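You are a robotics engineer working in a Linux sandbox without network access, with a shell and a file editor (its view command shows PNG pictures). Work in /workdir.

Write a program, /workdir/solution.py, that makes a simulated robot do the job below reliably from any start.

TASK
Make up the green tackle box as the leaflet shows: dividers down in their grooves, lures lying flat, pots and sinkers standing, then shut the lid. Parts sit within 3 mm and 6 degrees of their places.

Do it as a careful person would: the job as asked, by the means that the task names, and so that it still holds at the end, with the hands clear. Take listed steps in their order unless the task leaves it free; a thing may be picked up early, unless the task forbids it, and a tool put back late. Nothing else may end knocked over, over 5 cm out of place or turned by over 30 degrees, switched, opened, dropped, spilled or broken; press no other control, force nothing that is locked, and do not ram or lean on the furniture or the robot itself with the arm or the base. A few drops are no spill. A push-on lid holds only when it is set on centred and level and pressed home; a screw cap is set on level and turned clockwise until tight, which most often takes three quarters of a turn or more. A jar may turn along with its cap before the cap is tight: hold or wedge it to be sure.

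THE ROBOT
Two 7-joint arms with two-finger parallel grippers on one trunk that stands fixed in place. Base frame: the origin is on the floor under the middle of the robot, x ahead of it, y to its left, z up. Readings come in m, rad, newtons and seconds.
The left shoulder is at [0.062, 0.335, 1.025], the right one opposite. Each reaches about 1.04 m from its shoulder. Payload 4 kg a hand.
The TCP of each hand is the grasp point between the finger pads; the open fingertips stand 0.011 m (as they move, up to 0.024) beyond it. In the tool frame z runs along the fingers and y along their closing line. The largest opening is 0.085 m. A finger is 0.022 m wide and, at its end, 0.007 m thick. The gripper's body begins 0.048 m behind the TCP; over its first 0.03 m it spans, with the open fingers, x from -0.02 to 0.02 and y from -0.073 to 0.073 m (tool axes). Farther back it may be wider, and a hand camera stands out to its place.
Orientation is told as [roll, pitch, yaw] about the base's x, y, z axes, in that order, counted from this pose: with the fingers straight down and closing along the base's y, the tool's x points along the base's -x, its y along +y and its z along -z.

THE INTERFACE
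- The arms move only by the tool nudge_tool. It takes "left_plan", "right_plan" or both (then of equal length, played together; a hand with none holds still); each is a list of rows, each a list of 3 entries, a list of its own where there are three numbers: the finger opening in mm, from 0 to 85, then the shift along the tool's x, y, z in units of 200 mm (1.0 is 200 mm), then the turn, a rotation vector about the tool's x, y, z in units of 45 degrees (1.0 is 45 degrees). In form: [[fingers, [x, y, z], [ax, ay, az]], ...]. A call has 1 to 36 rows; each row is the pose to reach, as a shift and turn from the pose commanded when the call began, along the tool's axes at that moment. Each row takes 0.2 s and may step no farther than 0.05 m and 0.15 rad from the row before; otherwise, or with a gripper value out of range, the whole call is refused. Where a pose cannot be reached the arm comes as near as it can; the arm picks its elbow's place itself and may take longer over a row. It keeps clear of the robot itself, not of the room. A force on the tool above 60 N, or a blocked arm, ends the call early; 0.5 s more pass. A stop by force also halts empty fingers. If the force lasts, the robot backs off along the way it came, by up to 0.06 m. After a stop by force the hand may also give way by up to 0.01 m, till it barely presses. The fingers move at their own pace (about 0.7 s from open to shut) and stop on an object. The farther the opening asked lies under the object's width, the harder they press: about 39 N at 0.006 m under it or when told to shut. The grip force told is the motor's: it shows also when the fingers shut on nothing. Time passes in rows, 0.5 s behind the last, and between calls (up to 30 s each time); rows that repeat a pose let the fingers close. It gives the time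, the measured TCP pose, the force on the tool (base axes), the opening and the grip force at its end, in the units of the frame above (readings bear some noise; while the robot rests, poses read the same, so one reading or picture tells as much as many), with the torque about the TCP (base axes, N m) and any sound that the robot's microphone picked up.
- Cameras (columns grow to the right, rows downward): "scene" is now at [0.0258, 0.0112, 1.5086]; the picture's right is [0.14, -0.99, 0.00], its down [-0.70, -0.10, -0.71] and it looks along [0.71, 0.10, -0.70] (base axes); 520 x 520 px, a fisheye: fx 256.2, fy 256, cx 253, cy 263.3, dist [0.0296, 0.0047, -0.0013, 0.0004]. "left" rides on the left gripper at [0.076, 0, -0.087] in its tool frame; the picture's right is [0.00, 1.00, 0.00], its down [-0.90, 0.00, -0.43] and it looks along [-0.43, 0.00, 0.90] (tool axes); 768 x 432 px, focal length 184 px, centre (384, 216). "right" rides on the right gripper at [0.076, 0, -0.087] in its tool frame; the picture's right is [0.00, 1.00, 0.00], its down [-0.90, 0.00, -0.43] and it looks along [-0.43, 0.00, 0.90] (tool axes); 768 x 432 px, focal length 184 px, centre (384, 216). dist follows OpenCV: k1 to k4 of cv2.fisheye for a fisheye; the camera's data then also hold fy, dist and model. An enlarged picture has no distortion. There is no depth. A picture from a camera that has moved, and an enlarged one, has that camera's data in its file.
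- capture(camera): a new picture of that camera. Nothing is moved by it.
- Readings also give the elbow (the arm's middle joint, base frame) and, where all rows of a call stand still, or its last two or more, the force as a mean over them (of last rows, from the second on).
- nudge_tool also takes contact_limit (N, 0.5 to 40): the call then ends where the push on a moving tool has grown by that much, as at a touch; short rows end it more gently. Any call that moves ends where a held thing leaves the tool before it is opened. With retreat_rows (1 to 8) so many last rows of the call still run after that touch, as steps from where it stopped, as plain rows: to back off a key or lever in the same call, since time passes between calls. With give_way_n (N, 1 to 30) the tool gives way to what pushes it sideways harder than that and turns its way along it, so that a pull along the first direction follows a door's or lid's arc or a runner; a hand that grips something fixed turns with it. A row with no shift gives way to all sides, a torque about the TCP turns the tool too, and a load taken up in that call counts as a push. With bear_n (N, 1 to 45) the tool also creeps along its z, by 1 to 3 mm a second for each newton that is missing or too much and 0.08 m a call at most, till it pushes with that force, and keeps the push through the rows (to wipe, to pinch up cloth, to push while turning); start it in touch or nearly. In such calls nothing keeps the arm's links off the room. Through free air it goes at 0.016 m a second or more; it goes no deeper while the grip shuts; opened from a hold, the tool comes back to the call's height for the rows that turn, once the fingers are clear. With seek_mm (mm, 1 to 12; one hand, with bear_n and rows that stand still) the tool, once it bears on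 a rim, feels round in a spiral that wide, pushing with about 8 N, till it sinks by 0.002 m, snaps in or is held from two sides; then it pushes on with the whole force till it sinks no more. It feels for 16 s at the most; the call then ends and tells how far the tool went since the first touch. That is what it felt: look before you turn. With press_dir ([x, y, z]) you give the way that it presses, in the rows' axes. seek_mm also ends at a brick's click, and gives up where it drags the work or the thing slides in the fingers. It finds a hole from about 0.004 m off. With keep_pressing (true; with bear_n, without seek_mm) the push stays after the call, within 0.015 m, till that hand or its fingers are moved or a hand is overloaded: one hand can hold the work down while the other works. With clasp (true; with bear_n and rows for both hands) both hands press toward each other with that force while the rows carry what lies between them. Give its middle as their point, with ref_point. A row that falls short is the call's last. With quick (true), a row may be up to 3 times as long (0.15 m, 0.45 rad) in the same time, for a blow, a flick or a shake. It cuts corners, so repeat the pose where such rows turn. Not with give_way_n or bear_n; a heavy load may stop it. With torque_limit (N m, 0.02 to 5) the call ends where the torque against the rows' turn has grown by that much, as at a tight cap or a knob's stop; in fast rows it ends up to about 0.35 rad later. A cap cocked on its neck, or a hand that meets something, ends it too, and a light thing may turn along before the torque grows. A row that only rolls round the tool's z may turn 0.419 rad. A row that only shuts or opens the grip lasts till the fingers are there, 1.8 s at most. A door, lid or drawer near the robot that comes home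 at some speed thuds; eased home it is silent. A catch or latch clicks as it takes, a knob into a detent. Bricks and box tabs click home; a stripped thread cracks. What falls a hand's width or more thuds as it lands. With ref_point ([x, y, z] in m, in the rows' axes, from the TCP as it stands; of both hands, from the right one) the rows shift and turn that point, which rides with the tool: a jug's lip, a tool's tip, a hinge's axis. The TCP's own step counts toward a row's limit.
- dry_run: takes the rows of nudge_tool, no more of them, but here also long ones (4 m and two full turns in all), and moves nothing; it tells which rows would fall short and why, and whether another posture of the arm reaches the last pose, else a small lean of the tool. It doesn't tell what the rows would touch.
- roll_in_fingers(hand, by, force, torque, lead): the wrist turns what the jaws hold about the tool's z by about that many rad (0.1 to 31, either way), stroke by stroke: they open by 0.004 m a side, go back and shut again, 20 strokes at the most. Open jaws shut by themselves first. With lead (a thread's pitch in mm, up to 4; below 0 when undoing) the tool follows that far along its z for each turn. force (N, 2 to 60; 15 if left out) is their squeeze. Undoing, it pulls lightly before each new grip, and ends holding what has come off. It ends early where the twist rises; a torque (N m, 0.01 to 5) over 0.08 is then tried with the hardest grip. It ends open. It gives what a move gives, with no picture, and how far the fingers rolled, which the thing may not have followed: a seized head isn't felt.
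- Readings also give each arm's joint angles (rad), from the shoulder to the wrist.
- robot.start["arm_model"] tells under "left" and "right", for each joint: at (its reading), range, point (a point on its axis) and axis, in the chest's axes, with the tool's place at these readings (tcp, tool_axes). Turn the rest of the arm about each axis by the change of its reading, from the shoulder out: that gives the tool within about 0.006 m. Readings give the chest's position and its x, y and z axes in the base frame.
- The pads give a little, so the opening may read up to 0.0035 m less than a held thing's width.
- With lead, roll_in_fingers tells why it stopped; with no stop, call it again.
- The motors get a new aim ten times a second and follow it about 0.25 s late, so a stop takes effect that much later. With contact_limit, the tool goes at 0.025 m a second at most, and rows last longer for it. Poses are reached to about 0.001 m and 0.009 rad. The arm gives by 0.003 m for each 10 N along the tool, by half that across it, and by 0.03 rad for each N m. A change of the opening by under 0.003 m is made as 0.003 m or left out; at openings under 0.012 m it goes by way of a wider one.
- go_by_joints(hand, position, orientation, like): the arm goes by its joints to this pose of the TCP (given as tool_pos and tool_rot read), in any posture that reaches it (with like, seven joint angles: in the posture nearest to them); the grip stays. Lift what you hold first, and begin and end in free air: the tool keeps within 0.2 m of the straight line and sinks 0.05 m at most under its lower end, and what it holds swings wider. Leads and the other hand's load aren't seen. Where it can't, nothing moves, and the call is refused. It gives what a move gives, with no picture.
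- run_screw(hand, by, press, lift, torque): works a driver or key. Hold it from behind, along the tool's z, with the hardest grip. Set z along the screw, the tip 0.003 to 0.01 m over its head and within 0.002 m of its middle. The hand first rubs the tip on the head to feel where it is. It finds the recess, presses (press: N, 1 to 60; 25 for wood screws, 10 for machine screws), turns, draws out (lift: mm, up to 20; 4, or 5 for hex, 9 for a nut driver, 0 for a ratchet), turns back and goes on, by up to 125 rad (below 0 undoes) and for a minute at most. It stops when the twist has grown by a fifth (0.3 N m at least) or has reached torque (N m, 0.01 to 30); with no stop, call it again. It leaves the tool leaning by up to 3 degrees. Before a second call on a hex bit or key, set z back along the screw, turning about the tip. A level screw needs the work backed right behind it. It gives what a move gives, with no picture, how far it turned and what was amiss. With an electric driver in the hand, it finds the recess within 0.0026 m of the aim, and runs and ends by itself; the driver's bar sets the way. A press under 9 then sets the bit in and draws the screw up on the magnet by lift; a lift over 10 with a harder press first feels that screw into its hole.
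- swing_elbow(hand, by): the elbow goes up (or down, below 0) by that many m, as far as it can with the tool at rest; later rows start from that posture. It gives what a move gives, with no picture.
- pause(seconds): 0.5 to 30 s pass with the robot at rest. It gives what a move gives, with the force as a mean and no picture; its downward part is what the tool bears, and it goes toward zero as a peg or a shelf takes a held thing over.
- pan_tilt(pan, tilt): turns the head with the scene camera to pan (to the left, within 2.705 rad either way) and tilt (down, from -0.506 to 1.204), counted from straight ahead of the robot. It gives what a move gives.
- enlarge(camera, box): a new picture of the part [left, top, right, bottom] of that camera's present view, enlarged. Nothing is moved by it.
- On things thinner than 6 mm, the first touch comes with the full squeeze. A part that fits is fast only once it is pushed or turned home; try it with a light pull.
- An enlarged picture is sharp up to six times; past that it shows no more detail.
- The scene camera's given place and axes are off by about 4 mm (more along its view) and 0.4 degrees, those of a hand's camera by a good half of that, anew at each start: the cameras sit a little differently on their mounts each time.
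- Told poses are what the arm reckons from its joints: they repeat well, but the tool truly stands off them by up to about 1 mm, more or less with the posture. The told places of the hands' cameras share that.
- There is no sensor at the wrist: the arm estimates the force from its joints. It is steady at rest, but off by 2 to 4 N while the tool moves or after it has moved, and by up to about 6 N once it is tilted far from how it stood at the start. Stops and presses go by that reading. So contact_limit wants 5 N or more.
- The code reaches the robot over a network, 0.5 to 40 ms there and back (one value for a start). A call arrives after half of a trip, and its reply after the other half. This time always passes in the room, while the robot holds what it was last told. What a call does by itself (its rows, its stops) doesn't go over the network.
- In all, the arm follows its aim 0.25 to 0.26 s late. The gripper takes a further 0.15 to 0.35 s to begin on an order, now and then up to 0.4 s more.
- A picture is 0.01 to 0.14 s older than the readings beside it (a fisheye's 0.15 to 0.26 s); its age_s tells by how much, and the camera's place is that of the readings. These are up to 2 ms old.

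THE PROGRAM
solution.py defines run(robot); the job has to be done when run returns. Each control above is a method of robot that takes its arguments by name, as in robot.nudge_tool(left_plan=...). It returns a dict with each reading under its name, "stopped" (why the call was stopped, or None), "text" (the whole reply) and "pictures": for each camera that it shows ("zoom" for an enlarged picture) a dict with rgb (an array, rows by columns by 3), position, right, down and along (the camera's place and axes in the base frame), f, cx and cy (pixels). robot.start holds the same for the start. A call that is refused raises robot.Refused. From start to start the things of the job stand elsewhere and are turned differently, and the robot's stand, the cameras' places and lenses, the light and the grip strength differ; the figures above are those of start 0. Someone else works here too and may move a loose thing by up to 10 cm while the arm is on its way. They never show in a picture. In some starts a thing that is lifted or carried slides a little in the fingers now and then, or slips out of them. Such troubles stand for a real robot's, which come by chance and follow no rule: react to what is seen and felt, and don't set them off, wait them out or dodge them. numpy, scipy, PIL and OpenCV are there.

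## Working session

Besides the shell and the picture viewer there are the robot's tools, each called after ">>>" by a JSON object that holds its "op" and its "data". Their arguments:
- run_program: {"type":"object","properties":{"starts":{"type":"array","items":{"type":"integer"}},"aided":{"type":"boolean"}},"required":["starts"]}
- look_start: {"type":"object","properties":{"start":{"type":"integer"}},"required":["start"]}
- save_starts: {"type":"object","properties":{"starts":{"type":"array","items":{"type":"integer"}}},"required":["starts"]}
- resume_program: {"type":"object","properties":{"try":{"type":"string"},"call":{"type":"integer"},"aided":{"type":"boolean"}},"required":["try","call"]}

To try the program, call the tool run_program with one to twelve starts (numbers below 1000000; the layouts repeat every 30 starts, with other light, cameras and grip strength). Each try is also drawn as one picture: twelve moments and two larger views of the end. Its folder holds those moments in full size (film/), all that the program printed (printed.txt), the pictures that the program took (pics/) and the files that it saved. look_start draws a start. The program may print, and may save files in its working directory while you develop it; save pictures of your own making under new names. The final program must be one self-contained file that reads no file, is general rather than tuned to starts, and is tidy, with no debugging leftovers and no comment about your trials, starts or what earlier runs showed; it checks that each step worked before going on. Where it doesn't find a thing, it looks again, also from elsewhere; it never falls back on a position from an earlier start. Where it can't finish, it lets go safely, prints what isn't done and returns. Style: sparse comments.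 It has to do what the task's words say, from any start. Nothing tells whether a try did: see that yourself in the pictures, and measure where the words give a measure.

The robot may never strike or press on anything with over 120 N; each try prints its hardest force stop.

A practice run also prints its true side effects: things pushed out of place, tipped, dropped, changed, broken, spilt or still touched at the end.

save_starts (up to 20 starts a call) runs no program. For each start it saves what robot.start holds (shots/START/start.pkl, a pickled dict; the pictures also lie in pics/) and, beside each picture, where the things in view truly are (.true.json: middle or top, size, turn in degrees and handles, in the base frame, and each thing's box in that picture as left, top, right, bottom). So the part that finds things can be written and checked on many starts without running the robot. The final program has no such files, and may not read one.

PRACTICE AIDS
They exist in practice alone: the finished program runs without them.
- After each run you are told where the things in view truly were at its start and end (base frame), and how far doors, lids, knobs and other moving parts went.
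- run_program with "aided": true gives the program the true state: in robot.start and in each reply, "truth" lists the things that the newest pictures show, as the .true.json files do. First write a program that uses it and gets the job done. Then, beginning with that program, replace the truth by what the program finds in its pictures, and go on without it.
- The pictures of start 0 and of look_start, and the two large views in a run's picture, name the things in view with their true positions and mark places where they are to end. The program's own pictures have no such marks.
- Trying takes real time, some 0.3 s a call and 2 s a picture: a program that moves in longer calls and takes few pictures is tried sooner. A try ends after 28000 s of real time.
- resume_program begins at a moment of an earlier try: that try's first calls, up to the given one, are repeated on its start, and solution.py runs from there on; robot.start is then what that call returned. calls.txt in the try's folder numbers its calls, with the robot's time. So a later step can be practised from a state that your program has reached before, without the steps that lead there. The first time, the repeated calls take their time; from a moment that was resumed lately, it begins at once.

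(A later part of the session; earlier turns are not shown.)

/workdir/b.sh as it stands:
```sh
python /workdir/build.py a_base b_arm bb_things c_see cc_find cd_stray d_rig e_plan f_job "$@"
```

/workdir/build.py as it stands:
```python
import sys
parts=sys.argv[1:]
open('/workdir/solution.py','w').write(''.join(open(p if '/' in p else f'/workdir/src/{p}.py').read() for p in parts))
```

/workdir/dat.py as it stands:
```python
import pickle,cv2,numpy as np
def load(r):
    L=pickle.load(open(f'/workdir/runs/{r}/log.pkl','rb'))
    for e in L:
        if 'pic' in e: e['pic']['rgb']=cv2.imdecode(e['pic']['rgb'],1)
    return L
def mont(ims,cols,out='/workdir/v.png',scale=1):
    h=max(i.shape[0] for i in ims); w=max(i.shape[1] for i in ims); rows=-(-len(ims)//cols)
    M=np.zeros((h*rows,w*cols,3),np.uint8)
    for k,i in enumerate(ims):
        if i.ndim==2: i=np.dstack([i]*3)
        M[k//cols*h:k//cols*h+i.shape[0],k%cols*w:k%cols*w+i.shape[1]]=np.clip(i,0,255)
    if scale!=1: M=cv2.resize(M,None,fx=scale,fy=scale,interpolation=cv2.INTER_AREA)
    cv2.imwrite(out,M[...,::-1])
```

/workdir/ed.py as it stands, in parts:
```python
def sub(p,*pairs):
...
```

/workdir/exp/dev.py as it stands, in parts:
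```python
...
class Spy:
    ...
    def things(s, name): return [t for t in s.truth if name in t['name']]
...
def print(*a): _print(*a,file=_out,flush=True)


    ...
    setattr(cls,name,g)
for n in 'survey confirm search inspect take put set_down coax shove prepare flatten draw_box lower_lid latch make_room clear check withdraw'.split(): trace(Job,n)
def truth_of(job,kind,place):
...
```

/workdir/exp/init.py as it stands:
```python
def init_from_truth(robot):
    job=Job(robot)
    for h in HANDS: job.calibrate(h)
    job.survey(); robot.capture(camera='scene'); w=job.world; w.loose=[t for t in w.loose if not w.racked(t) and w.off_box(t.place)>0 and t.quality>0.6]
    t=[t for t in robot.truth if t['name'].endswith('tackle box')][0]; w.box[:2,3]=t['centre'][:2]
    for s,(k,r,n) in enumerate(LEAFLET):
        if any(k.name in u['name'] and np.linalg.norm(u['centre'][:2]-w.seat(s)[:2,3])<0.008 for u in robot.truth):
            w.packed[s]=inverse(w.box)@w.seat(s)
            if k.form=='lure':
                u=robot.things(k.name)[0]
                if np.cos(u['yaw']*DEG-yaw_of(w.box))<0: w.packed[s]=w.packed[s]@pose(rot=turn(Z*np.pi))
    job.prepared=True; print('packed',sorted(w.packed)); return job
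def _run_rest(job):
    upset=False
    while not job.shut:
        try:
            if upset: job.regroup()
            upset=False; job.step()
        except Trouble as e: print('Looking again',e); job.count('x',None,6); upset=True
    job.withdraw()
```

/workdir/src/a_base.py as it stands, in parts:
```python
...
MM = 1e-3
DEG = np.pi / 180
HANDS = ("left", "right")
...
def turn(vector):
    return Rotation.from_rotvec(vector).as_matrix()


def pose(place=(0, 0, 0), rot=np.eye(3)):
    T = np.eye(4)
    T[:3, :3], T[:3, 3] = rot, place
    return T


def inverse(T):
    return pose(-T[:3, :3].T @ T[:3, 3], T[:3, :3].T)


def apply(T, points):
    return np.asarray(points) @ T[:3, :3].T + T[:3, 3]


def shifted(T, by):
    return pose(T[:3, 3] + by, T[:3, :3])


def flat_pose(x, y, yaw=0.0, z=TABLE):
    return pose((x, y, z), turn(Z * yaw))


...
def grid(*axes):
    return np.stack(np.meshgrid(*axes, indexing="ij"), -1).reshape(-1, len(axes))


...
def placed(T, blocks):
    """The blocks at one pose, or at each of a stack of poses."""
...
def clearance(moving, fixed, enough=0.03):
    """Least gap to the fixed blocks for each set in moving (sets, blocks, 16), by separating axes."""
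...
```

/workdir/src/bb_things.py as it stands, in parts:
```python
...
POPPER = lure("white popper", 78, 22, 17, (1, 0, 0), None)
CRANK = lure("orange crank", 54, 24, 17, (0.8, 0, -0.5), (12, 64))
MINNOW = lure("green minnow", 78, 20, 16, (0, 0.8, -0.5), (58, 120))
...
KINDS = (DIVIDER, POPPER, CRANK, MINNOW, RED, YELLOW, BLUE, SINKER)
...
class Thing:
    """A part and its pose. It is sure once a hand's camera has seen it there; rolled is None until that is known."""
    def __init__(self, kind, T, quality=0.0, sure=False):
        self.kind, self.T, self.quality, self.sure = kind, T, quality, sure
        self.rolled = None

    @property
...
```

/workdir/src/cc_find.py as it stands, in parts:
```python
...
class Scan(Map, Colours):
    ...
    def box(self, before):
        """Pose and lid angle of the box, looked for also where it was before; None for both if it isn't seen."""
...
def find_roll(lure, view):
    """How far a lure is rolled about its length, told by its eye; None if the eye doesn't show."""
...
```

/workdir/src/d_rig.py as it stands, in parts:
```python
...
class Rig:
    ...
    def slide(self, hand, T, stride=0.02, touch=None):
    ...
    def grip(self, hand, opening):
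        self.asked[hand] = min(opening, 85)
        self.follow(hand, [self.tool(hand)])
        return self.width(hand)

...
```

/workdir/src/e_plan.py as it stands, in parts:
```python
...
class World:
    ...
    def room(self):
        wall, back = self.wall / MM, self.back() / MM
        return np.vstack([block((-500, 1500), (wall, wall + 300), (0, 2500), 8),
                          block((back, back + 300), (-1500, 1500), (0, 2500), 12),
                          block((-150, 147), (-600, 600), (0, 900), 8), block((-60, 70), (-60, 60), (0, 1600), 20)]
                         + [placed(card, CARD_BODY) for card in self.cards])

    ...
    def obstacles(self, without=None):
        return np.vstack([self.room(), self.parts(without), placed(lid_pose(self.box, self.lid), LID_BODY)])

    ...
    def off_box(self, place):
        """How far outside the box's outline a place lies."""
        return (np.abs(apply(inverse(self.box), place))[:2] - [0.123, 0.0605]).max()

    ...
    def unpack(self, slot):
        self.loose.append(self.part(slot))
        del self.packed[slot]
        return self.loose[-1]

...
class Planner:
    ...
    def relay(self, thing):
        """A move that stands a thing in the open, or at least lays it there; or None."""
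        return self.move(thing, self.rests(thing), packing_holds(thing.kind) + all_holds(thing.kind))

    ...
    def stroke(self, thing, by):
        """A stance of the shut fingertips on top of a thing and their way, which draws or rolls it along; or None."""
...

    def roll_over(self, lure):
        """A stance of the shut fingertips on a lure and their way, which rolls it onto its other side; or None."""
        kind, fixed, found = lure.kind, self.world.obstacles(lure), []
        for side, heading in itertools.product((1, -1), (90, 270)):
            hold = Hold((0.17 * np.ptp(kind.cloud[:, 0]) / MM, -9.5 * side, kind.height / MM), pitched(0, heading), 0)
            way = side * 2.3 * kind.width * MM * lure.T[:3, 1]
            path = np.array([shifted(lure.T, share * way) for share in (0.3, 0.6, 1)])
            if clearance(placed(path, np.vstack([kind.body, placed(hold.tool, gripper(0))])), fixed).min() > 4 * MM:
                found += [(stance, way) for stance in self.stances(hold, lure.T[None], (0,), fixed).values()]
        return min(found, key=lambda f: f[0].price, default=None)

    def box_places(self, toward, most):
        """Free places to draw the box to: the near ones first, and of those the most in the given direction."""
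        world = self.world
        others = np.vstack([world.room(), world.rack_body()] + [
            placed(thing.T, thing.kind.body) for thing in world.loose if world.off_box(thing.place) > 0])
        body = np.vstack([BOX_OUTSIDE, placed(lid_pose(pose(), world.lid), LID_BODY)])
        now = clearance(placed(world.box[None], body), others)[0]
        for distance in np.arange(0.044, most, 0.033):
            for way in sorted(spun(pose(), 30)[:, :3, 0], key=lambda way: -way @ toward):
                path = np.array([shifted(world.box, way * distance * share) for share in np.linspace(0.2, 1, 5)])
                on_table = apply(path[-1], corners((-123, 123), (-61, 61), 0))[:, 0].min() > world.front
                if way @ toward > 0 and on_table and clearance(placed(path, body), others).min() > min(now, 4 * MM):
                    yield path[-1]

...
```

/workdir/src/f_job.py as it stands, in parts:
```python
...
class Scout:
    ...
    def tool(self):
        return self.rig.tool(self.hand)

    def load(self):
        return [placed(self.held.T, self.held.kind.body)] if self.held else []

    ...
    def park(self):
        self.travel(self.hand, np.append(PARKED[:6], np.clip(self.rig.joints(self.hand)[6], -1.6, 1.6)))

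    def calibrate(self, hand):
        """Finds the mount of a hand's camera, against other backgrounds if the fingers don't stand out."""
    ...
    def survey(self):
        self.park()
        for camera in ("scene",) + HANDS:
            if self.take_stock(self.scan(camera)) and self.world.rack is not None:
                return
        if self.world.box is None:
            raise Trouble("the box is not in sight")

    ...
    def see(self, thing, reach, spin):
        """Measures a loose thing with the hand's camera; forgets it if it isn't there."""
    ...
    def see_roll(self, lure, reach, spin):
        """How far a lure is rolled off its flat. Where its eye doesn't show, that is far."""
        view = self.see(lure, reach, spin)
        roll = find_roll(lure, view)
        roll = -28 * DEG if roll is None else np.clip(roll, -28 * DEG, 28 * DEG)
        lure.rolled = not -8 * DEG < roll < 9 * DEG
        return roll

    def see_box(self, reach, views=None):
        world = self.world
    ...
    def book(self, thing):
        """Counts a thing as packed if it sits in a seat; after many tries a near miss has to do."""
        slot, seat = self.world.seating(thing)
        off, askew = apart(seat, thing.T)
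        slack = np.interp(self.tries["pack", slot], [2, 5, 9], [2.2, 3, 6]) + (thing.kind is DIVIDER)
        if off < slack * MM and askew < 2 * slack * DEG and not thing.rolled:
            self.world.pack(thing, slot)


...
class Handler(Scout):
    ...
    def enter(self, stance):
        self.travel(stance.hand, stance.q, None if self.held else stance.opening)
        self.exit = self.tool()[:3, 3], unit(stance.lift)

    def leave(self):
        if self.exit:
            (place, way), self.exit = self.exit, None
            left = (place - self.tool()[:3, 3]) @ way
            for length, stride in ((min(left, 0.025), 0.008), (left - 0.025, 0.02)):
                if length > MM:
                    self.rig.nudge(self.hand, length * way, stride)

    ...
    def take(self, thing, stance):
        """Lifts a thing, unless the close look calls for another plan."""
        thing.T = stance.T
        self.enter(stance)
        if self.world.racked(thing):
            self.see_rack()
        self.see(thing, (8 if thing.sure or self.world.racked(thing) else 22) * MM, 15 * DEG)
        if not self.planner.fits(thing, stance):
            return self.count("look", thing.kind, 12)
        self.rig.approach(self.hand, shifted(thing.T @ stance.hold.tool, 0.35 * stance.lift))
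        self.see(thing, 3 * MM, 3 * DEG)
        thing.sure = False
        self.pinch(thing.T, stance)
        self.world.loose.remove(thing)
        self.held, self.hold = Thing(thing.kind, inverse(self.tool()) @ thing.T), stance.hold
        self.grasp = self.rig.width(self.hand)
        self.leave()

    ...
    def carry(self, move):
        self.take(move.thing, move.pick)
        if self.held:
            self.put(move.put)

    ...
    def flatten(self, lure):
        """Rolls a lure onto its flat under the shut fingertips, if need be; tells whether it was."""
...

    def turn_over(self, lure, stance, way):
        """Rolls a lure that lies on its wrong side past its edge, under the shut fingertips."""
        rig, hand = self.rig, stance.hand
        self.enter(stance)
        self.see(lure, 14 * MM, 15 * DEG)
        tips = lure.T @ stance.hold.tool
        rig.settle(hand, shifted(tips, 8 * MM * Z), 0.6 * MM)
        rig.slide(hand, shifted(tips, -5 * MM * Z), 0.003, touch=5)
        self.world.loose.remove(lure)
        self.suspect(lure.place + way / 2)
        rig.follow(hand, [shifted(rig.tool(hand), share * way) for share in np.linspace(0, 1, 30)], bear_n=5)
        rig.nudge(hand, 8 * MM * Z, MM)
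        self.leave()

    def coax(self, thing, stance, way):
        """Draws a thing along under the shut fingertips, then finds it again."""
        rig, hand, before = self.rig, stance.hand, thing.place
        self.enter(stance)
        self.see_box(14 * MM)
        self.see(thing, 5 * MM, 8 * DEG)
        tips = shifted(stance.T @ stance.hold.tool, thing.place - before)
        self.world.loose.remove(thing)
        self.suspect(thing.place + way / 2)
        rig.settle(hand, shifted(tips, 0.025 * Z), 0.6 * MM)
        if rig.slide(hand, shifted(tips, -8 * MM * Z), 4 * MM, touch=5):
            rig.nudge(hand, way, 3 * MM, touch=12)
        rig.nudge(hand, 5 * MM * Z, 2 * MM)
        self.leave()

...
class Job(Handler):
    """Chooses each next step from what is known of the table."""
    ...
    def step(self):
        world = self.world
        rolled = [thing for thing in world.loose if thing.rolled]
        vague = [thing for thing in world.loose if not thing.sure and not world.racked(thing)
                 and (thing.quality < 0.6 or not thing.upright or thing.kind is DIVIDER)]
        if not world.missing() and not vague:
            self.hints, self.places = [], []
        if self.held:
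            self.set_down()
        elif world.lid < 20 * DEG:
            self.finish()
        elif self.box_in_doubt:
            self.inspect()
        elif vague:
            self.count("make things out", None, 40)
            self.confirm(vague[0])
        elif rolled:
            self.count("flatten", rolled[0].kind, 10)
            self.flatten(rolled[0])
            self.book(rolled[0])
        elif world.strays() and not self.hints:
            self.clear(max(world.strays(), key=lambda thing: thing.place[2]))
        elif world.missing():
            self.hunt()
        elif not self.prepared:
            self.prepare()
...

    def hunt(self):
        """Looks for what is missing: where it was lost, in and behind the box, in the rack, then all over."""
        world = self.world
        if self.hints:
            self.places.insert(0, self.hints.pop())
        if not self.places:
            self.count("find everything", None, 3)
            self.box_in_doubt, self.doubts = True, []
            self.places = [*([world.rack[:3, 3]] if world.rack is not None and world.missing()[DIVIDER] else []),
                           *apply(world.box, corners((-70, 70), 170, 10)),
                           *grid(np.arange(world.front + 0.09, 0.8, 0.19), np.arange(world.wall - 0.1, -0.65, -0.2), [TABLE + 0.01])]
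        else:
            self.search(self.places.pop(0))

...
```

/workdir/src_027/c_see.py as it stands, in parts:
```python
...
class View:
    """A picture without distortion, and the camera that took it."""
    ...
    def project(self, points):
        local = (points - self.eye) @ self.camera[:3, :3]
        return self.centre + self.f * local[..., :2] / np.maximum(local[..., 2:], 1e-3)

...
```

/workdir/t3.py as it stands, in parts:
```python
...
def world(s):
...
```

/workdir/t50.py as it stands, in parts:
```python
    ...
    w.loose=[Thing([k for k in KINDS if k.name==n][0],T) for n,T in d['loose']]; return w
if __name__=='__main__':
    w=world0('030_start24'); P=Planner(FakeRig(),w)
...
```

```bash
cd /workdir && for s in 8 21 3; do echo == $s; grep -E "STATE|MOVED|trouble|Error|Trouble" runs/034_start$s/log.txt | cut -c1-150 | sed 's/STATE//' | tr '\n' ';'; echo; done; grep -B3 -A14 "turn_over\|MOVED" runs/034_start3/log.txt | tail -30 | cut -c1-200
```

```text
== 8
MOVED 43.0 51.0; white popper rolled 25 108.0 est -28.0 dyaw 0; white popper flattened 3 107.0 est 0.9 dyaw 0;MOVED -7.0 -51.0; white popper rolled 25 -30.0 est -24.6 dyaw -1; white popper flattened 3 -31.0 est 0.1 dyaw 0;MOVED -11.0 -51.0; white popper rolled 25 -31.0 est -24.7 dyaw -1; white popper flattened 3 -31.0 est 0.1 dyaw 0;MOVED -35.0 -51.0; white popper rolled 11 -31.0 est -14.7 dyaw 0; white popper flattened 3 -31.0 est 0.2 dyaw 0;IndexError: list index out of range;
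== 21
MOVED -8.0 -51.0; white popper rolled 3 -46.0 est 0.5 dyaw 1;MOVED -17.0 -51.0; white popper rolled 25 -45.0 est -28.0 dyaw -1; white popper flattened 3 -46.0 est 0.4 dyaw 1;MOVED -4.0 -51.0; white popper rolled 25 -45.0 est -28.0 dyaw -1; white popper flattened 3 -47.0 est 0.3 dyaw 0;MOVED -4.0 -51.0; white popper rolled 3 -48.0 est 0.5 dyaw 0;MOVED -2.0 -46.0; green minnow rolled 25 -78.0 est -28.0 dyaw -1; green minnow flattened 3 -79.0 est 1.2 dyaw 0;MOVED 1.0 -46.0; green minnow rolled 25 -77.0 est -24.4 dyaw -1; green minnow flattened 3 -79.0 est 1.1 dyaw 1;MOVED 2.0 -46.0; green minnow rolled 25 -88.0 est -22.8 dyaw 0; green minnow flattened 3 -89.0 est 1.1 dyaw 0;MOVED 5.0 -46.0; green minnow rolled 25 -89.0 est -28.0 dyaw -1; green minnow flattened 3 -89.0 est 1.2 dyaw 0;MOVED -9.0 -55.0; orange crank rolled 3 -106.0 est -4.8 dyaw 0;MOVED -19.0 -55.0; orange crank rolled 3 -105.0 est -5.4 dyaw -1;MOVED 51.0 55.0; orange crank rolled 3 -105.0 est 0.8 dyaw 1;MOVED -6.0 -55.0; orange crank rolled 3 -105.0 est -5.3 dyaw 0;
== 3
MOVED -42.0 -51.0; white popper rolled 25 -179.0 est -27.7 dyaw 1; white popper flattened 3 -179.0 est 1.7 dyaw 0;MOVED -1.0 -51.0; white popper rolled 25 176.0 est -28.0 dyaw 1; white popper flattened 3 176.0 est 1.2 dyaw 0;MOVED -16.0 -51.0; white popper rolled 3 175.0 est 1.2 dyaw 1;MOVED -7.0 -51.0; white popper rolled 25 175.0 est -24.3 dyaw -1; white popper flattened 3 174.0 est 1.4 dyaw 1;MOVED -3.0 -46.0; green minnow rolled 25 -148.0 est -23.2 dyaw -1; green minnow flattened 3 -150.0 est 1.5 dyaw 0;MOVED 7.0 -46.0; green minnow rolled 25 -153.0 est -25.1 dyaw -1; green minnow flattened 3 -154.0 est 1.8 dyaw 0;MOVED -2.0 -46.0; green minnow rolled 25 -151.0 est -24.2 dyaw -1; green minnow flattened 3 -154.0 est 1.8 dyaw 0;MOVED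 -4.0 -46.0; green minnow rolled 25 -152.0 est -24.5 dyaw -1; green minnow flattened 3 -153.0 est 1.7 dyaw 1;MOVED 46.0 55.0; orange crank rolled 3 94.0 est 0.3 dyaw 1;MOVED 173.0 55.0;AttributeError: 'NoneType' object has no attribute 'hand';
      roll -10.1
      see q0.77 [1.6 0.3] t11
--
      see q0.73 [-0.6 -0.3] t3
   [418 521s] stopped in row 5 (left hand): touch
   force [-1.3, 1.3, -1.1]
MOVED 46.0 55.0
      see q0.88 [ 0.9 -0.6] t3
      see q0.87 [ 0.9 -0.2] t3
      roll 0.3
STATE orange crank rolled 3 94.0 est 0.3 dyaw 1
      see q0.70 [-0.4 -0.4] t3
   [435 561s] stopped in row 5 (left hand): touch
   [437 570s] heard: thud, thud
   force [-0.7, -0.8, 0.5]
MOVED 173.0 55.0
Traceback (most recent call last):
  File "solution.py", line 2436, in run
    main(robot); report(robot,JOBS[-1])
    ~~~~^^^^^^^
  File "solution.py", line 2463, in main
    lure=looks(kind,'rolled')
  File "solution.py", line 2451, in looks
    job.enter(st); robot.tag=kind.name; job.see(lure,14*MM,15*DEG); job.rig.approach(st.hand,shifted(lure.T@st.hold.tool,14*MM*Z)); r=job.see_roll(lure,5*MM,4*DEG)
    ~~~~~~~~~^^^^
  File "solution.py", line 1858, in enter
    self.travel(stance.hand, stance.q, None if self.held else stance.opening)
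                ^^^^^^^^^^^
AttributeError: 'NoneType' object has no attribute 'hand'
```

```bash
cd /workdir; cat t49.py | head -40; cat t44.py | head -30
```

```text
from t48 import *
ims=[]
for s in S:
    if s['run']=='030_start24' and s['kind']=='white popper':
        v=vw(s); o=roll2(POPPER,s['T'],v,9,0.7); print(s['n'],s['truth']['tilt'],round(o[0]/DEG,1),(apply(inverse(s['T']),v.eye)/MM).round())
        U=np.arange(-46,46,1/6); V=np.arange(-15,15,1/6)
        P=apply(s['T']@pose(Z*0.012),grid(V,U,[0])[:,[1,0,2]]*MM).reshape(len(V),len(U),3)
        im=cv2.remap(v.rgb,v.project(P).astype(np.float32),None,cv2.INTER_CUBIC); cv2.putText(im,f"{s['n']} t{s['truth']['tilt']}",(0,15),0,0.6,(255,255,0),2); ims.append(im)
mont(ims,3)
for k in (MINNOW,POPPER):
  R=[]
  for s in S:
    if s['kind']!=k.name or s['truth']['tilt'] not in(3,11,25): continue
    v=vw(s); o=roll2(k,s['T'],v,0.54*k.height/MM,0.7); c=apply(inverse(s['T']),v.eye)
    R.append((s['truth']['tilt'],abs(c[1]/c[2])>0.1,s['w']<5,o[0]/DEG if o else np.nan))
  for key in sorted({r[:3] for r in R}):
    a=np.array([r[3] for r in R if r[:3]==key]); print(k.name[:3],*key,len(a),np.nanquantile(a,[0,.1,.5,.9,1]).round(1),np.isnan(a).sum())
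from t0 import *
# collect lure pictures
S=[]
for r in sorted(os.listdir('runs')):
    if r[:3] not in('025','026','027','030') or r in('026_start3',): continue
    for e in pickle.load(open(f'runs/{r}/log.pkl','rb')):
        if 'pic' not in e or not e.get('fits') or not e.get('truth') or e['by'][0]!='see': continue
        f=max(e['fits'],key=lambda f:f['q'])
        if not isinstance(f['shape'][0],str): continue
        k=[k for k in KINDS if k.name==f['shape'][0]][0]
        t=[t for t in e['truth'] if k.name in t['name']]
        if k.form!='lure' or not t or np.linalg.norm(np.array(t[0]['centre'])[:2]-f['T'][:2,3])>0.007: continue
        S.append(dict(run=r,n=e['n'],kind=k.name,pic=e['pic'],camera=f['camera'],T=f['T'],T0=e['fits'][0]['T0'],q=f['q'],blockers=f['blockers'],tool=toolpose(e['read'],e['cam']),w=e['read'][e['cam']+'_width']*1e3,truth=t[0],by=e['by']))
pickle.dump(S,open('lures.pkl','wb'))
print(Counter((s['kind'],s['truth']['tilt'] if s['truth']['tilt'] in(3,11,25) else 'o',s['T'][2,3]>0.742,s['w']<5) for s in S))
```

```bash
cd /workdir && cat > t54.py <<'E'
from t0 import *
S=pickle.load(open('lures.pkl','rb'))
def vw(s):
    p=dict(s['pic']); p['rgb']=cv2.imdecode(p['rgb'],1); return View(p,s['camera'])
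R=[]
for s in S:
    k=[k for k in KINDS if k.name==s['kind']][0]
    if 'see_roll' not in s['by'] and 'g' not in s['by']: continue
    v=vw(s); o=find_roll(Thing(k,s['T']),v); c=apply(inverse(s['T']),v.eye)
    t=s['truth']['tilt']
    R.append((k.name[:3],t if t in(3,11,25,172) else -1,'lat' if abs(c[1]/c[2])>0.1 else 'head' if c[0]>0 else 'tail','shut' if s['w']<5 else 'open',o/DEG if o is not None else np.nan))
for key in sorted({r[:4] for r in R}):
    a=np.array([r[4] for r in R if r[:4]==key])
    if key[1] in(3,172): print(*key,len(a),np.nanquantile(a,[0,.05,.5,.95,1]).round(1),np.isnan(a).sum())
E
python t54.py 2>/dev/null
```

```text
gre 3 head open 15 [-0.3 -0.   0.7  1.1  1.2] 0
gre 3 head shut 3 [-0.3 -0.2  0.6  0.6  0.6] 0
gre 3 lat shut 33 [-8.1 -7.5 -0.9  4.4  4.6] 0
gre 3 tail open 33 [-1.1 -0.9  0.1  1.4  1.8] 0
ora 3 head open 28 [-7.8 -5.5 -0.   0.9  1.6] 0
ora 3 head shut 16 [-6.3 -4.7  1.   1.5  1.5] 0
ora 3 lat open 3 [10.2 10.2 10.2 10.2 10.2] 2
ora 3 lat shut 4 [-5.3 -5.  -2.7 -1.3 -1.2] 0
ora 3 tail open 31 [-4.9 -0.1  0.4  1.4  2. ] 0
ora 3 tail shut 2 [-4.5 -4.3 -2.3 -0.3 -0.1] 0
whi 3 head open 20 [-1.3 -0.8  0.3  1.5  1.9] 0
whi 3 head shut 12 [-1.1 -1.1 -0.1  0.2  0.2] 0
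whi 3 lat shut 14 [-2.7 -2.5 -0.5  0.5  0.5] 0
whi 3 tail open 37 [-1.  -0.3  0.6  1.6  2.4] 0
whi 172 tail open 3 [4.1 4.3 5.7 5.8 5.8] 0
```

```bash
cd /workdir && cat > /tmp/e.py <<'E'
from ed import sub
sub('src/e_plan.py',
 (('    def roll_over(self','    def box_places(self'),'''    def tip(self, lure):
        """A short stroke that sets a lure rolling toward a free stretch of the table; or None."""
        for way in lure.T[:3, 1], -lure.T[:3, 1]:
            path = np.array([shifted(lure.T, distance * way) for distance in np.arange(0.015, 0.08, 0.015)])
            free = clearance(placed(path, lure.kind.body), self.world.obstacles(lure)).min() > 2 * MM
            if free and path[-1, 0, 3] > self.world.front + 0.07 and (stroke := self.stroke(lure, 5 * MM * way)):
                return stroke

'''))
sub('src/f_job.py',
 (('    def turn_over(self','    def coax(self'),''),
 ('''        self.enter(stance)
        self.see_box(14 * MM)
        self.see(thing, 5 * MM, 8 * DEG)
''','''        self.enter(stance)
        if self.world.off_box(before) < 0:
            self.see_box(14 * MM)
        self.see(thing, 5 * MM, 8 * DEG)
'''),
 ('''        """How far a lure is rolled off its flat. Where its eye doesn't show, that is far."""
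''','''        """How far a lure is rolled off its flat. Where its eye doesn't show, that is far.

        A slender lure that lies on its wrong side leans a little one way, which shows from straight above.
        """
'''),
 ('''        return roll

    def see_box''','''        _, aside, above = apply(inverse(lure.T), view.eye)
        lure.flipped = lure.kind is not CRANK and abs(aside) < 0.1 * above and 3.3 * DEG < roll < 9 * DEG
        return roll

    def see_box'''),
 ('and not thing.rolled:','and not (thing.rolled or thing.flipped):'),
 ('''        rolled = [thing for thing in world.loose if thing.rolled]
''','''        rolled, flipped = ([thing for thing in world.loose if getattr(thing, way)] for way in ("rolled", "flipped"))
'''),
 ('''        elif rolled:
''','''        elif flipped:
            self.turn_over(flipped[0])
        elif rolled:
'''),
 ('''    def hunt(self):''','''    def turn_over(self, lure):
        """A lure on its wrong side rolls upright once it is tipped, so it is tipped where there is room."""
        self.tries["turn over", lure.kind] += 1
        lure.flipped = False
        if self.tries["turn over", lure.kind] > 5:
            return self.book(lure)
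        if stroke := self.planner.tip(lure):
            self.coax(lure, *stroke)
        elif move := self.planner.relay(lure):
            self.carry(move)
            self.world.loose[-1].flipped = self.world.loose[-1].kind is lure.kind and not self.world.loose[-1].rolled

    def hunt(self):'''))
sub('src/bb_things.py',('        self.rolled = None\n','        self.rolled, self.flipped = None, False\n'))
E
PYTHONPATH=. python /tmp/e.py; sed -i "s/'survey confirm search/'turn_over survey confirm search/" exp/dev.py
cat > exp/x.py <<'E'

def main(robot):
    job=init_from_truth(robot); w=job.world
    lure=w.unpack(7); job.flatten(lure); job.see_box(3*MM); job.book(lure)
    global TMAX; TMAX=robot.last['t']+260
    try: _run_rest(job)
    except Stuck as e: print(e)
E
sh b.sh exp/dev.py exp/init.py exp/x.py
```

```text
(no output)
```

>>> {"op": "resume_program", "data": {"try": "030_start24", "call": 379, "aided": true}}

```text
start 24: the program ran to its end; ended at 538 s after 28 calls; force stops 1, the hardest at 61 N; side effects: none; picture: runs/035_start24/film.png
truly, at the start (base frame, m): green tackle box middle [0.465, 0.064, 0.757], turned -14.0 degrees; box divider middle [0.404, 0.361, 0.761], turned -92.0 degrees; box divider middle [0.402, 0.327, 0.761], turned -92.0 degrees; box divider middle [0.401, 0.293, 0.761], turned -92.0 degrees; box divider middle [0.399, 0.259, 0.761], turned -92.0 degrees; box divider middle [0.398, 0.225, 0.761], turned -92.0 degrees; box divider middle [0.397, 0.191, 0.761], turned -92.0 degrees; green minnow lure middle [0.625, 0.379, 0.748], turned 178.0 degrees; white popper lure middle [0.453, 0.435, 0.748], turned 37.0 degrees; orange crank lure middle [0.634, 0.306, 0.748], turned 96.0 degrees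; yellow shot pot middle [0.401, -0.4, 0.753], turned -173.0 degrees; blue swivel pot middle [0.456, -0.06, 0.753], turned -114.0 degrees; red bead pot middle [0.56, -0.122, 0.753], turned -127.0 degrees; bell sinker middle [0.403, -0.289, 0.753], turned -37.0 degrees; bell sinker middle [0.611, -0.212, 0.753], turned -157.0 degrees; bell sinker middle [0.691, -0.198, 0.753], turned -127.0 degrees
truly, at the end (base frame, m): green tackle box middle [0.486, 0.027, 0.757], turned -13.0 degrees; box divider middle [0.47, 0.061, 0.759], turned 167.0 degrees; box divider middle [0.563, 0.039, 0.759], turned 167.0 degrees; box divider middle [0.587, 0.034, 0.759], turned 167.0 degrees; box divider middle [0.433, 0.009, 0.759], turned -13.0 degrees; box divider middle [0.387, 0.02, 0.759], turned -13.0 degrees; box divider middle [0.503, -0.007, 0.759], turned -13.0 degrees; green minnow lure middle [0.625, 0.379, 0.748], turned 178.0 degrees; white popper lure middle [0.467, 0.37, 0.748], turned -166.0 degrees; orange crank lure middle [0.469, 0.001, 0.752], turned 167.0 degrees; yellow shot pot middle [0.401, -0.4, 0.753], turned -173.0 degrees; blue swivel pot middle [0.456, -0.06, 0.753], turned -114.0 degrees; red bead pot middle [0.56, -0.122, 0.753], turned -127.0 degrees; bell sinker middle [0.403, -0.289, 0.753], turned -37.0 degrees; bell sinker middle [0.611, -0.212, 0.753], turned -157.0 degrees; bell sinker middle [0.691, -0.198, 0.753], turned -127.0 degrees
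truly, parts that move: tackle box lid turns from 0 (shut) to 125 (open) degrees: 125 at the start, 125 to 125 on the way, 125 at the end
```

```bash
cd /workdir && tail -22 runs/035_start24/log.txt | cut -c1-200; sed -n 1,3p runs/035_start24/calls.txt; grep -n "" runs/030_start24/calls.txt | sed -n 376,382p
```

```text
cal left 0.77 [ 73.4  -0.8 -85.8]
cal left 0.85 [ 73.3  -0.7 -85.5]
cal right 0.88 [ 77.5   1.  -89.2]
[16 531s] survey
      stock True missing [] lid 125 whi0.92 ora0.54 gre0.87 red0.86 yel0.80 blu0.85 sin0.80 sin0.79 sin0.79
packed [0, 1, 2, 3, 4, 5, 6]
Traceback (most recent call last):
  File "solution.py", line 2439, in run
    main(robot); report(robot,JOBS[-1])
    ~~~~^^^^^^^
  File "solution.py", line 2467, in main
    lure=w.unpack(7); job.flatten(lure); job.see_box(3*MM); job.book(lure)
  File "solution.py", line 1197, in unpack
    self.loose.append(self.part(slot))
                      ~~~~~~~~~^^^^^^
  File "solution.py", line 1106, in part
    return Thing(LEAFLET[slot][0], self.box @ self.packed[slot], sure=True)
                                              ~~~~~~~~~~~^^^^^^
KeyError: 7

1 4.0 s go_by_joints
2 4.8 s nudge_tool
3 4.8 s enlarge
376:376 511.9 s nudge_tool
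377:377 513.0 s nudge_tool
378:378 513.1 s enlarge
379:379 513.1 s enlarge
380:380 515.3 s go_by_joints
381:381 518.0 s go_by_joints
382:382 519.1 s nudge_tool
```

```bash
cd /workdir && python -c "
import pickle
L=pickle.load(open('runs/035_start24/log.pkl','rb'))
print([t for e in L if e.get('truth') for t in e['truth'] if 'popper' in t['name']][-1])
L=pickle.load(open('runs/030_start24/log.pkl','rb'))
for e in L:
    if e.get('truth') and 'n' in e and 325<e['n']<380: print(e['n'],[(t['centre'],t['tilt'],t['yaw']) for t in e['truth'] if 'popper' in t['name']])
" | uniq -f1
```

```text
{'name': 'white popper lure', 'centre': [0.467, 0.37, 0.748], 'size': [0.078, 0.022, 0.017], 'yaw': -166.0, 'tilt': 25, 'foot_top_z': [0.733, 0.762]}
327 [([0.517, 0.28, 0.748], 3, 179.0)]
342 [([0.497, 0.257, 0.748], 172, -158.0)]
366 [([0.549, -0.018, 0.821], 171, 166.0)]
368 [([0.55, -0.017, 0.79], 171, 166.0)]
378 [([0.55, -0.017, 0.752], 172, 166.0)]
```

```bash
cd /workdir && cat > exp/x.py <<'E'

def main(robot):
    job=Job(robot)
    for h in HANDS: job.calibrate(h)
    job.survey(); w=job.world; job.prepared=True; rnd=np.random.default_rng(int(w.box[0,3]*1e6))
    def get(kind):
        robot.capture(camera=job.hand); u=robot.things(kind.name)
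        if not u: job.park(); robot.capture(camera='scene'); u=robot.things(kind.name)
        u=u[0]; lure=Thing(kind,flat_pose(*u['centre'][:2],u['yaw']*DEG),0.9,True); w.loose=[t for t in w.loose if t.kind is not kind]+[lure]; job.hints=[]; job.box_in_doubt=False
        return lure,u
    for k in range(24):
        kind=(POPPER,MINNOW,POPPER,MINNOW,CRANK)[k%5]
        try:
            job.park(); robot.capture(camera='scene'); u=robot.things(kind.name)[0]
            lure=Thing(kind,flat_pose(*u['centre'][:2],u['yaw']*DEG),0.9,True); w.loose=[t for t in w.loose if t.kind is not kind]+[lure]
            m=job.planner.relay(lure); job.take(lure,m.pick)
            if not job.held: continue
            job.enter(m.put); T=job.tool(); ax=(T@job.held.T)[:3,0]
            job.rig.slide(job.hand,pose(T[:3,3]-Z*rnd.uniform(0,0.03),turn(ax*rnd.uniform(-0.6,0.6))@T[:3,:3])); job.rig.grip(job.hand,45); job.held=None; job.exit=None
            job.rig.slide(job.hand,T); lure,u=get(kind); print('DROPPED',kind.name,u['tilt'])
            if u['tilt']>90:
                job.flatten(lure); print('FLAG',lure.flipped)
                for j in range(3):
                    job.turn_over(lure); lure,u=get(kind); print('TURNED',u['tilt'],u['centre'])
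                    if u['tilt']<90: break
        except (Trouble,AttributeError,IndexError) as e:
            print('trouble',repr(e)); job.held=None; job.leave()
    job.park()
E
sh b.sh exp/dev.py exp/x.py
```

```text
(no output)
```

>>> {"op": "run_program", "data": {"starts": [8,21], "aided": true}}

```text
start 8: the program ran to its end; ended at 1213 s after 979 calls; force stops 0; side effects: none; picture: runs/036_start8/film.png
truly, at the start (base frame, m): green tackle box middle [0.48, 0.077, 0.757], turned 5.0 degrees; box divider middle [0.425, 0.478, 0.761], turned -97.0 degrees; box divider middle [0.421, 0.444, 0.761], turned -97.0 degrees; box divider middle [0.417, 0.41, 0.761], turned -97.0 degrees; box divider middle [0.413, 0.377, 0.761], turned -97.0 degrees; box divider middle [0.408, 0.343, 0.761], turned -97.0 degrees; box divider middle [0.404, 0.309, 0.761], turned -97.0 degrees; green minnow lure middle [0.55, 0.243, 0.748], turned 43.0 degrees; white popper lure middle [0.632, 0.293, 0.748], turned 107.0 degrees; orange crank lure middle [0.607, 0.407, 0.748], turned -71.0 degrees; yellow shot pot middle [0.464, -0.343, 0.753], turned 29.0 degrees; blue swivel pot middle [0.466, -0.094, 0.753], turned 102.0 degrees; red bead pot middle [0.698, -0.028, 0.753], turned -116.0 degrees; bell sinker middle [0.451, -0.288, 0.753], turned -51.0 degrees; bell sinker middle [0.352, -0.15, 0.753], turned -22.0 degrees; bell sinker middle [0.518, -0.243, 0.753], turned 117.0 degrees
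truly, at the end (base frame, m): green tackle box middle [0.48, 0.078, 0.757], turned 5.0 degrees; box divider middle [0.425, 0.478, 0.761], turned -97.0 degrees; box divider middle [0.421, 0.444, 0.761], turned -97.0 degrees; box divider middle [0.417, 0.41, 0.761], turned -97.0 degrees; box divider middle [0.413, 0.377, 0.761], turned -97.0 degrees; box divider middle [0.408, 0.343, 0.761], turned -97.0 degrees; box divider middle [0.404, 0.309, 0.761], turned -97.0 degrees; green minnow lure middle [0.519, -0.004, 0.747], turned 158.0 degrees; white popper lure middle [0.574, -0.094, 0.748], turned -119.0 degrees; orange crank lure middle [0.552, 0.392, 0.748], turned 129.0 degrees; yellow shot pot middle [0.464, -0.343, 0.753], turned 29.0 degrees; blue swivel pot middle [0.466, -0.094, 0.753], turned 102.0 degrees; red bead pot middle [0.698, -0.028, 0.753], turned -116.0 degrees; bell sinker middle [0.451, -0.288, 0.753], turned -51.0 degrees; bell sinker middle [0.352, -0.15, 0.753], turned -22.0 degrees; bell sinker middle [0.518, -0.243, 0.753], turned 117.0 degrees
truly, parts that move: tackle box lid turns from 0 (shut) to 125 (open) degrees: 125 at the start, 125 to 125 on the way, 125 at the end

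start 21: the program ran to its end; ended at 574 s after 444 calls; force stops 0; side effects: none; picture: runs/036_start21/film.png
truly, at the start (base frame, m): green tackle box middle [0.515, 0.057, 0.757], turned 177.0 degrees; box divider middle [0.491, 0.352, 0.761], turned -112.0 degrees; box divider middle [0.479, 0.321, 0.761], turned -112.0 degrees; box divider middle [0.466, 0.289, 0.761], turned -112.0 degrees; box divider middle [0.454, 0.258, 0.761], turned -112.0 degrees; box divider middle [0.441, 0.226, 0.761], turned -112.0 degrees; box divider middle [0.429, 0.194, 0.761], turned -112.0 degrees; green minnow lure middle [0.334, 0.117, 0.748], turned -78.0 degrees; white popper lure middle [0.335, 0.426, 0.748], turned -45.0 degrees; orange crank lure middle [0.557, 0.199, 0.748], turned -105.0 degrees; yellow shot pot middle [0.604, -0.184, 0.753], turned -55.0 degrees; blue swivel pot middle [0.525, -0.47, 0.753], turned -2.0 degrees; red bead pot middle [0.534, -0.133, 0.753], turned -23.0 degrees; bell sinker middle [0.593, -0.3, 0.753], turned -93.0 degrees; bell sinker middle [0.488, -0.167, 0.753], turned 10.0 degrees; bell sinker middle [0.361, -0.231, 0.753], turned -128.0 degrees
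truly, at the end (base frame, m): green tackle box middle [0.514, 0.053, 0.757], turned 178.0 degrees; box divider middle [0.491, 0.352, 0.761], turned -112.0 degrees; box divider middle [0.518, 0.304, 0.758], turned -114.0 degrees; box divider middle [0.466, 0.289, 0.761], turned -112.0 degrees; box divider middle [0.454, 0.258, 0.761], turned -112.0 degrees; box divider middle [0.441, 0.226, 0.761], turned -112.0 degrees; box divider middle [0.429, 0.194, 0.761], turned -112.0 degrees; green minnow lure middle [0.468, -0.259, 0.747], turned 177.0 degrees; white popper lure middle [0.654, 0.313, 0.748], turned 93.0 degrees; orange crank lure middle [0.454, 0.131, 0.748], turned 174.0 degrees; yellow shot pot middle [0.604, -0.184, 0.753], turned -55.0 degrees; blue swivel pot middle [0.525, -0.47, 0.753], turned -2.0 degrees; red bead pot middle [0.534, -0.133, 0.753], turned -23.0 degrees; bell sinker middle [0.593, -0.3, 0.753], turned -93.0 degrees; bell sinker middle [0.488, -0.167, 0.753], turned 10.0 degrees; bell sinker middle [0.361, -0.231, 0.753], turned -128.0 degrees
truly, parts that move: tackle box lid turns from 0 (shut) to 125 (open) degrees: 125 at the start, 125 to 125 on the way, 125 at the end
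```

```bash
cd /workdir && for s in 8 21; do grep -E "DROPPED|FLAG|TURNED|trouble|Error" runs/036_start$s/log.txt | cut -c1-110 | sed 's/DROPPED//' | tr '\n' ';'; echo; done; grep -A14 -m2 -B8 "FLAG" runs/036_start8/log.txt | cut -c1-140 | head -60; tail -30 runs/036_start21/log.txt | cut -c1-160
```

```text
 white popper 172;FLAG False;TURNED 164 [0.573, -0.103, 0.748];TURNED 164 [0.572, -0.102, 0.748];TURNED 172 [0.571, -0.106, 0.748]; green minnow 25; white popper 172;FLAG False;TURNED 172 [0.638, -0.121, 0.748];TURNED 172 [0.638, -0.122, 0.748];TURNED 172 [0.638, -0.122, 0.748]; green minnow 171;FLAG False;TURNED 171 [0.549, -0.041, 0.748];TURNED 171 [0.549, -0.041, 0.748];TURNED 171 [0.549, -0.041, 0.748]; orange crank 3; white popper 25; green minnow 25; white popper 164;FLAG False;TURNED 172 [0.648, -0.172, 0.748];TURNED 172 [0.648, -0.172, 0.748];TURNED 172 [0.648, -0.172, 0.748]; green minnow 76; orange crank 165;FLAG False;TURNED 178 [0.577, 0.393, 0.748];TURNED 178 [0.577, 0.393, 0.748];TURNED 178 [0.576, 0.393, 0.748]; white popper 164;FLAG True;TURNED 172 [0.62, -0.16, 0.748];TURNED 172 [0.62, -0.16, 0.748];TURNED 172 [0.62, -0.16, 0.748]; green minnow 3; white popper 115;FLAG False;TURNED 172 [0.586, -0.261, 0.748];TURNED 172 [0.586, -0.261, 0.748];TURNED 172 [0.586, -0.261, 0.748]; green minnow 163;FLAG False;TURNED 171 [0.571, -0.048, 0.748];TURNED 171 [0.571, -0.047, 0.748];TURNED 171 [0.571, -0.047, 0.748]; orange crank 178;FLAG False;TURNED 178 [0.578, 0.349, 0.748];TURNED 178 [0.577, 0.349, 0.748];TURNED 178 [0.577, 0.349, 0.748]; white popper 25; green minnow 76; white popper 172;FLAG False;TURNED 172 [0.665, -0.237, 0.748];TURNED 172 [0.665, -0.237, 0.748];TURNED 172 [0.665, -0.237, 0.748]; green minnow 25; orange crank 3; white popper 172;FLAG False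;TURNED 172 [0.674, -0.2, 0.748];TURNED 172 [0.674, -0.2, 0.748];TURNED 172 [0.674, -0.2, 0.748];trouble Trouble("something is in the fingers' way"); white popper 172;FLAG True;TURNED 172 [0.574, -0.094, 0.748];TURNED 172 [0.574, -0.094, 0.748];TURNED 172 [0.574, -0.094, 0.748];trouble Trouble("something is in the fingers' way");
trouble Trouble('stopped in row 3 (left hand): the arm was blocked (upper arm on something outside); the comma; green minnow 25;trouble Trouble("the white popper isn't where it was"); green minnow 25; orange crank 178;FLAG False;TURNED 178 [0.454, 0.131, 0.748];TURNED 178 [0.454, 0.131, 0.748];TURNED 178 [0.454, 0.131, 0.748];trouble AttributeError("'NoneType' object has no attribute 'pick'"); green minnow 76;trouble AttributeError("'NoneType' object has no attribute 'pick'");trouble Trouble("the fingers didn't get the hold they were after");trouble AttributeError("'NoneType' object has no attribute 'pick'");trouble AttributeError("'NoneType' object has no attribute 'pick'"); green minnow 171;FLAG False;TURNED 171 [0.352, 0.113, 0.748];TURNED 171 [0.352, 0.113, 0.748];TURNED 171 [0.352, 0.113, 0.748];trouble AttributeError("'NoneType' object has no attribute 'pick'"); green minnow 25;trouble AttributeError("'NoneType' object has no attribute 'pick'");trouble AttributeError("'NoneType' object has no attribute 'pick'"); green minnow 25;trouble AttributeError("'NoneType' object has no attribute 'pick'"); green minnow 25;trouble AttributeError("'NoneType' object has no attribute 'pick'");trouble AttributeError("'NoneType' object has no attribute 'pick'"); green minnow 163;FLAG False;TURNED 171 [0.477, -0.278, 0.748];TURNED 171 [0.48, -0.273, 0.748];TURNED 171 [0.48, -0.273, 0.748];trouble AttributeError("'NoneType' object has no attribute 'pick'");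 green minnow 25;
[22 23s] take white popper@[0.632 0.293 0.748] left p0.2 w22 o39 lean0
      see q0.92 [-0.1  0.5] t3
      see q0.92 [-0.1  0.8] t3
DROPPED white popper 172
[42 54s] flatten white popper@[ 0.57  -0.108  0.748]
      see q0.89 [-0.4 -0.5] t172
      see q0.83 [-0.6 -0.5] t172
      roll 2.9
FLAG False
[50 67s] turn_over white popper@[ 0.569 -0.109  0.748]
[50 67s] coax white popper@[ 0.569 -0.109  0.748] right p-0.5 w0 o0 lean0 [-0.002 -0.01   0.   ]
      see q0.83 [-0.1 -0.6] t172
   [55 83s] stopped in row 9 (right hand): touch
TURNED 164 [0.573, -0.103, 0.748]
[60 87s] turn_over white popper@[ 0.573 -0.103  0.748]
[60 87s] coax white popper@[ 0.573 -0.103  0.748] right p-0.5 w0 o0 lean0 [-0.001 -0.01   0.   ]
      see q0.84 [-1.   1.1] t164
   [65 95s] stopped in row 9 (right hand): touch
TURNED 164 [0.572, -0.102, 0.748]
[70 100s] turn_over white popper@[ 0.572 -0.102  0.748]
[70 100s] coax white popper@[ 0.572 -0.102  0.748] right p-0.5 w0 o0 lean0 [-0.001 -0.01   0.   ]
      see q0.85 [-0.4  0.1] t164
   [75 107s] stopped in row 8 (right hand): touch
--
[101 143s] take white popper@[ 0.571 -0.106  0.748] right p-0.5 w22 o39 lean0
      see q0.88 [-0.6  0. ] t172
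      see q0.85 [-0.8  0.2] t172
DROPPED white popper 172
[117 163s] flatten white popper@[ 0.638 -0.121  0.748]
      see q0.90 [-0.6  0.9] t172
      see q0.85 [-0.4  0.2] t172
      roll 3.2
FLAG False
[124 177s] turn_over white popper@[ 0.638 -0.121  0.748]
[124 177s] coax white popper@[ 0.638 -0.121  0.748] right p-0.5 w0 o0 lean0 [ 0.009 -0.005  0.   ]
      see q0.77 [-1.1  1.7] t172
   [129 191s] stopped in row 9 (right hand): touch
TURNED 172 [0.638, -0.121, 0.748]
[134 196s] turn_over white popper@[ 0.638 -0.121  0.748]
[134 196s] coax white popper@[ 0.638 -0.121  0.748] right p-0.5 w0 o0 lean0 [ 0.009 -0.005  0.   ]
      see q0.74 [-0.8  1.6] t172
   [140 204s] stopped in row 9 (right hand): touch
TURNED 172 [0.638, -0.122, 0.748]
[145 209s] turn_over white popper@[ 0.638 -0.122  0.748]
TURNED 172 [0.638, -0.122, 0.748]
[148 212s] take green minnow@[0.554 0.302 0.748] left p0.9 w20 o37 lean0
      see q0.68 [-1.2  0.4] t25
      see q0.51 [1.4 0.6] t163
      roll 25.5
   [390 504s] stopped in row 5 (right hand): touch
      see q0.71 [0.5 0.1] t171
      roll 2.8
      see q0.72 [0.5 0.3] t171
      roll 3.0
      see q0.72 [0.6 0.1] t171
      roll 3.0
      see q0.71 [-0.1 -0.3] t171
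      roll 2.4
FLAG False
[402 513s] turn_over green minnow@[ 0.477 -0.278  0.748]
[402 513s] coax green minnow@[ 0.477 -0.278  0.748] right p-0.4 w0 o0 lean0 [-0.004 -0.009  0.   ]
      see q0.73 [ 1.6 -0.1] t171
   [407 528s] stopped in row 9 (right hand): touch
TURNED 171 [0.477, -0.278, 0.748]
[412 533s] turn_over green minnow@[ 0.477 -0.278  0.748]
[412 533s] coax green minnow@[ 0.477 -0.278  0.748] right p-0.4 w0 o0 lean0 [-0.003 -0.009  0.   ]
      see q0.72 [ 1.3 -0.4] t171
   [417 540s] stopped in row 9 (right hand): touch
TURNED 171 [0.48, -0.273, 0.748]
[422 545s] turn_over green minnow@[ 0.48  -0.273  0.748]
TURNED 171 [0.48, -0.273, 0.748]
trouble AttributeError("'NoneType' object has no attribute 'pick'")
[427 551s] take green minnow@[ 0.48  -0.273  0.748] right p-0.4 w20 o37 lean0
      see q0.77 [ 1.7 -0.8] t171
      see q0.72 [ 0.9 -0.6] t171
DROPPED green minnow 25
END divid 16,-268,z21,t0 | divid -14,-221,z18,t8 | divid 37,-203,z21,t0 | divid 47,-172,z21,t0 | divid 59,-139,z21,t0 | divid 69,-107,z21,t0 | minno 101,285,z7,
```

```bash
cd /workdir; sed -i "s/not in('025','026','027','030')/not in('025','026','027','030','034','036')/" t44.py && python t44.py >/dev/null && cat > t55.py <<'E'
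from t0 import *
S=pickle.load(open('lures.pkl','rb'))
def vw(s):
    p=dict(s['pic']); p['rgb']=cv2.imdecode(p['rgb'],1); return View(p,s['camera'])
def rect(s,k=6):
    v=vw(s); U=np.arange(-50,50,1/k); V=np.arange(22,-22,-1/k)
    P=apply(s['T']@pose(Z*0.010),grid(V,U,[0])[:,[1,0,2]]*MM).reshape(len(V),len(U),3)
    im=cv2.remap(v.rgb,v.project(P).astype(np.float32),None,cv2.INTER_CUBIC); cv2.putText(im,f"{s['run']} {s['n']} t{s['truth']['tilt']}",(0,15),0,0.6,(255,255,0),2); return im
if __name__=='__main__':
  ims=[]
  for k in (POPPER,MINNOW,CRANK):
    for good in (lambda t:t==3,lambda t:t>168):
        c=[s for s in S if s['kind']==k.name and good(s['truth']['tilt']) and s['run']=='036_start8' and s['w']>5]
        c.sort(key=lambda s:apply(inverse(s['T']),s['camera'][:3,3])[2])
        ims.append(rect(c[0]))
  cv2.imwrite('v.png',np.vstack([np.hstack(ims[i:i+2]) for i in (0,2,4)])[...,::-1])
E
python t55.py
```

```text
(no output)
```

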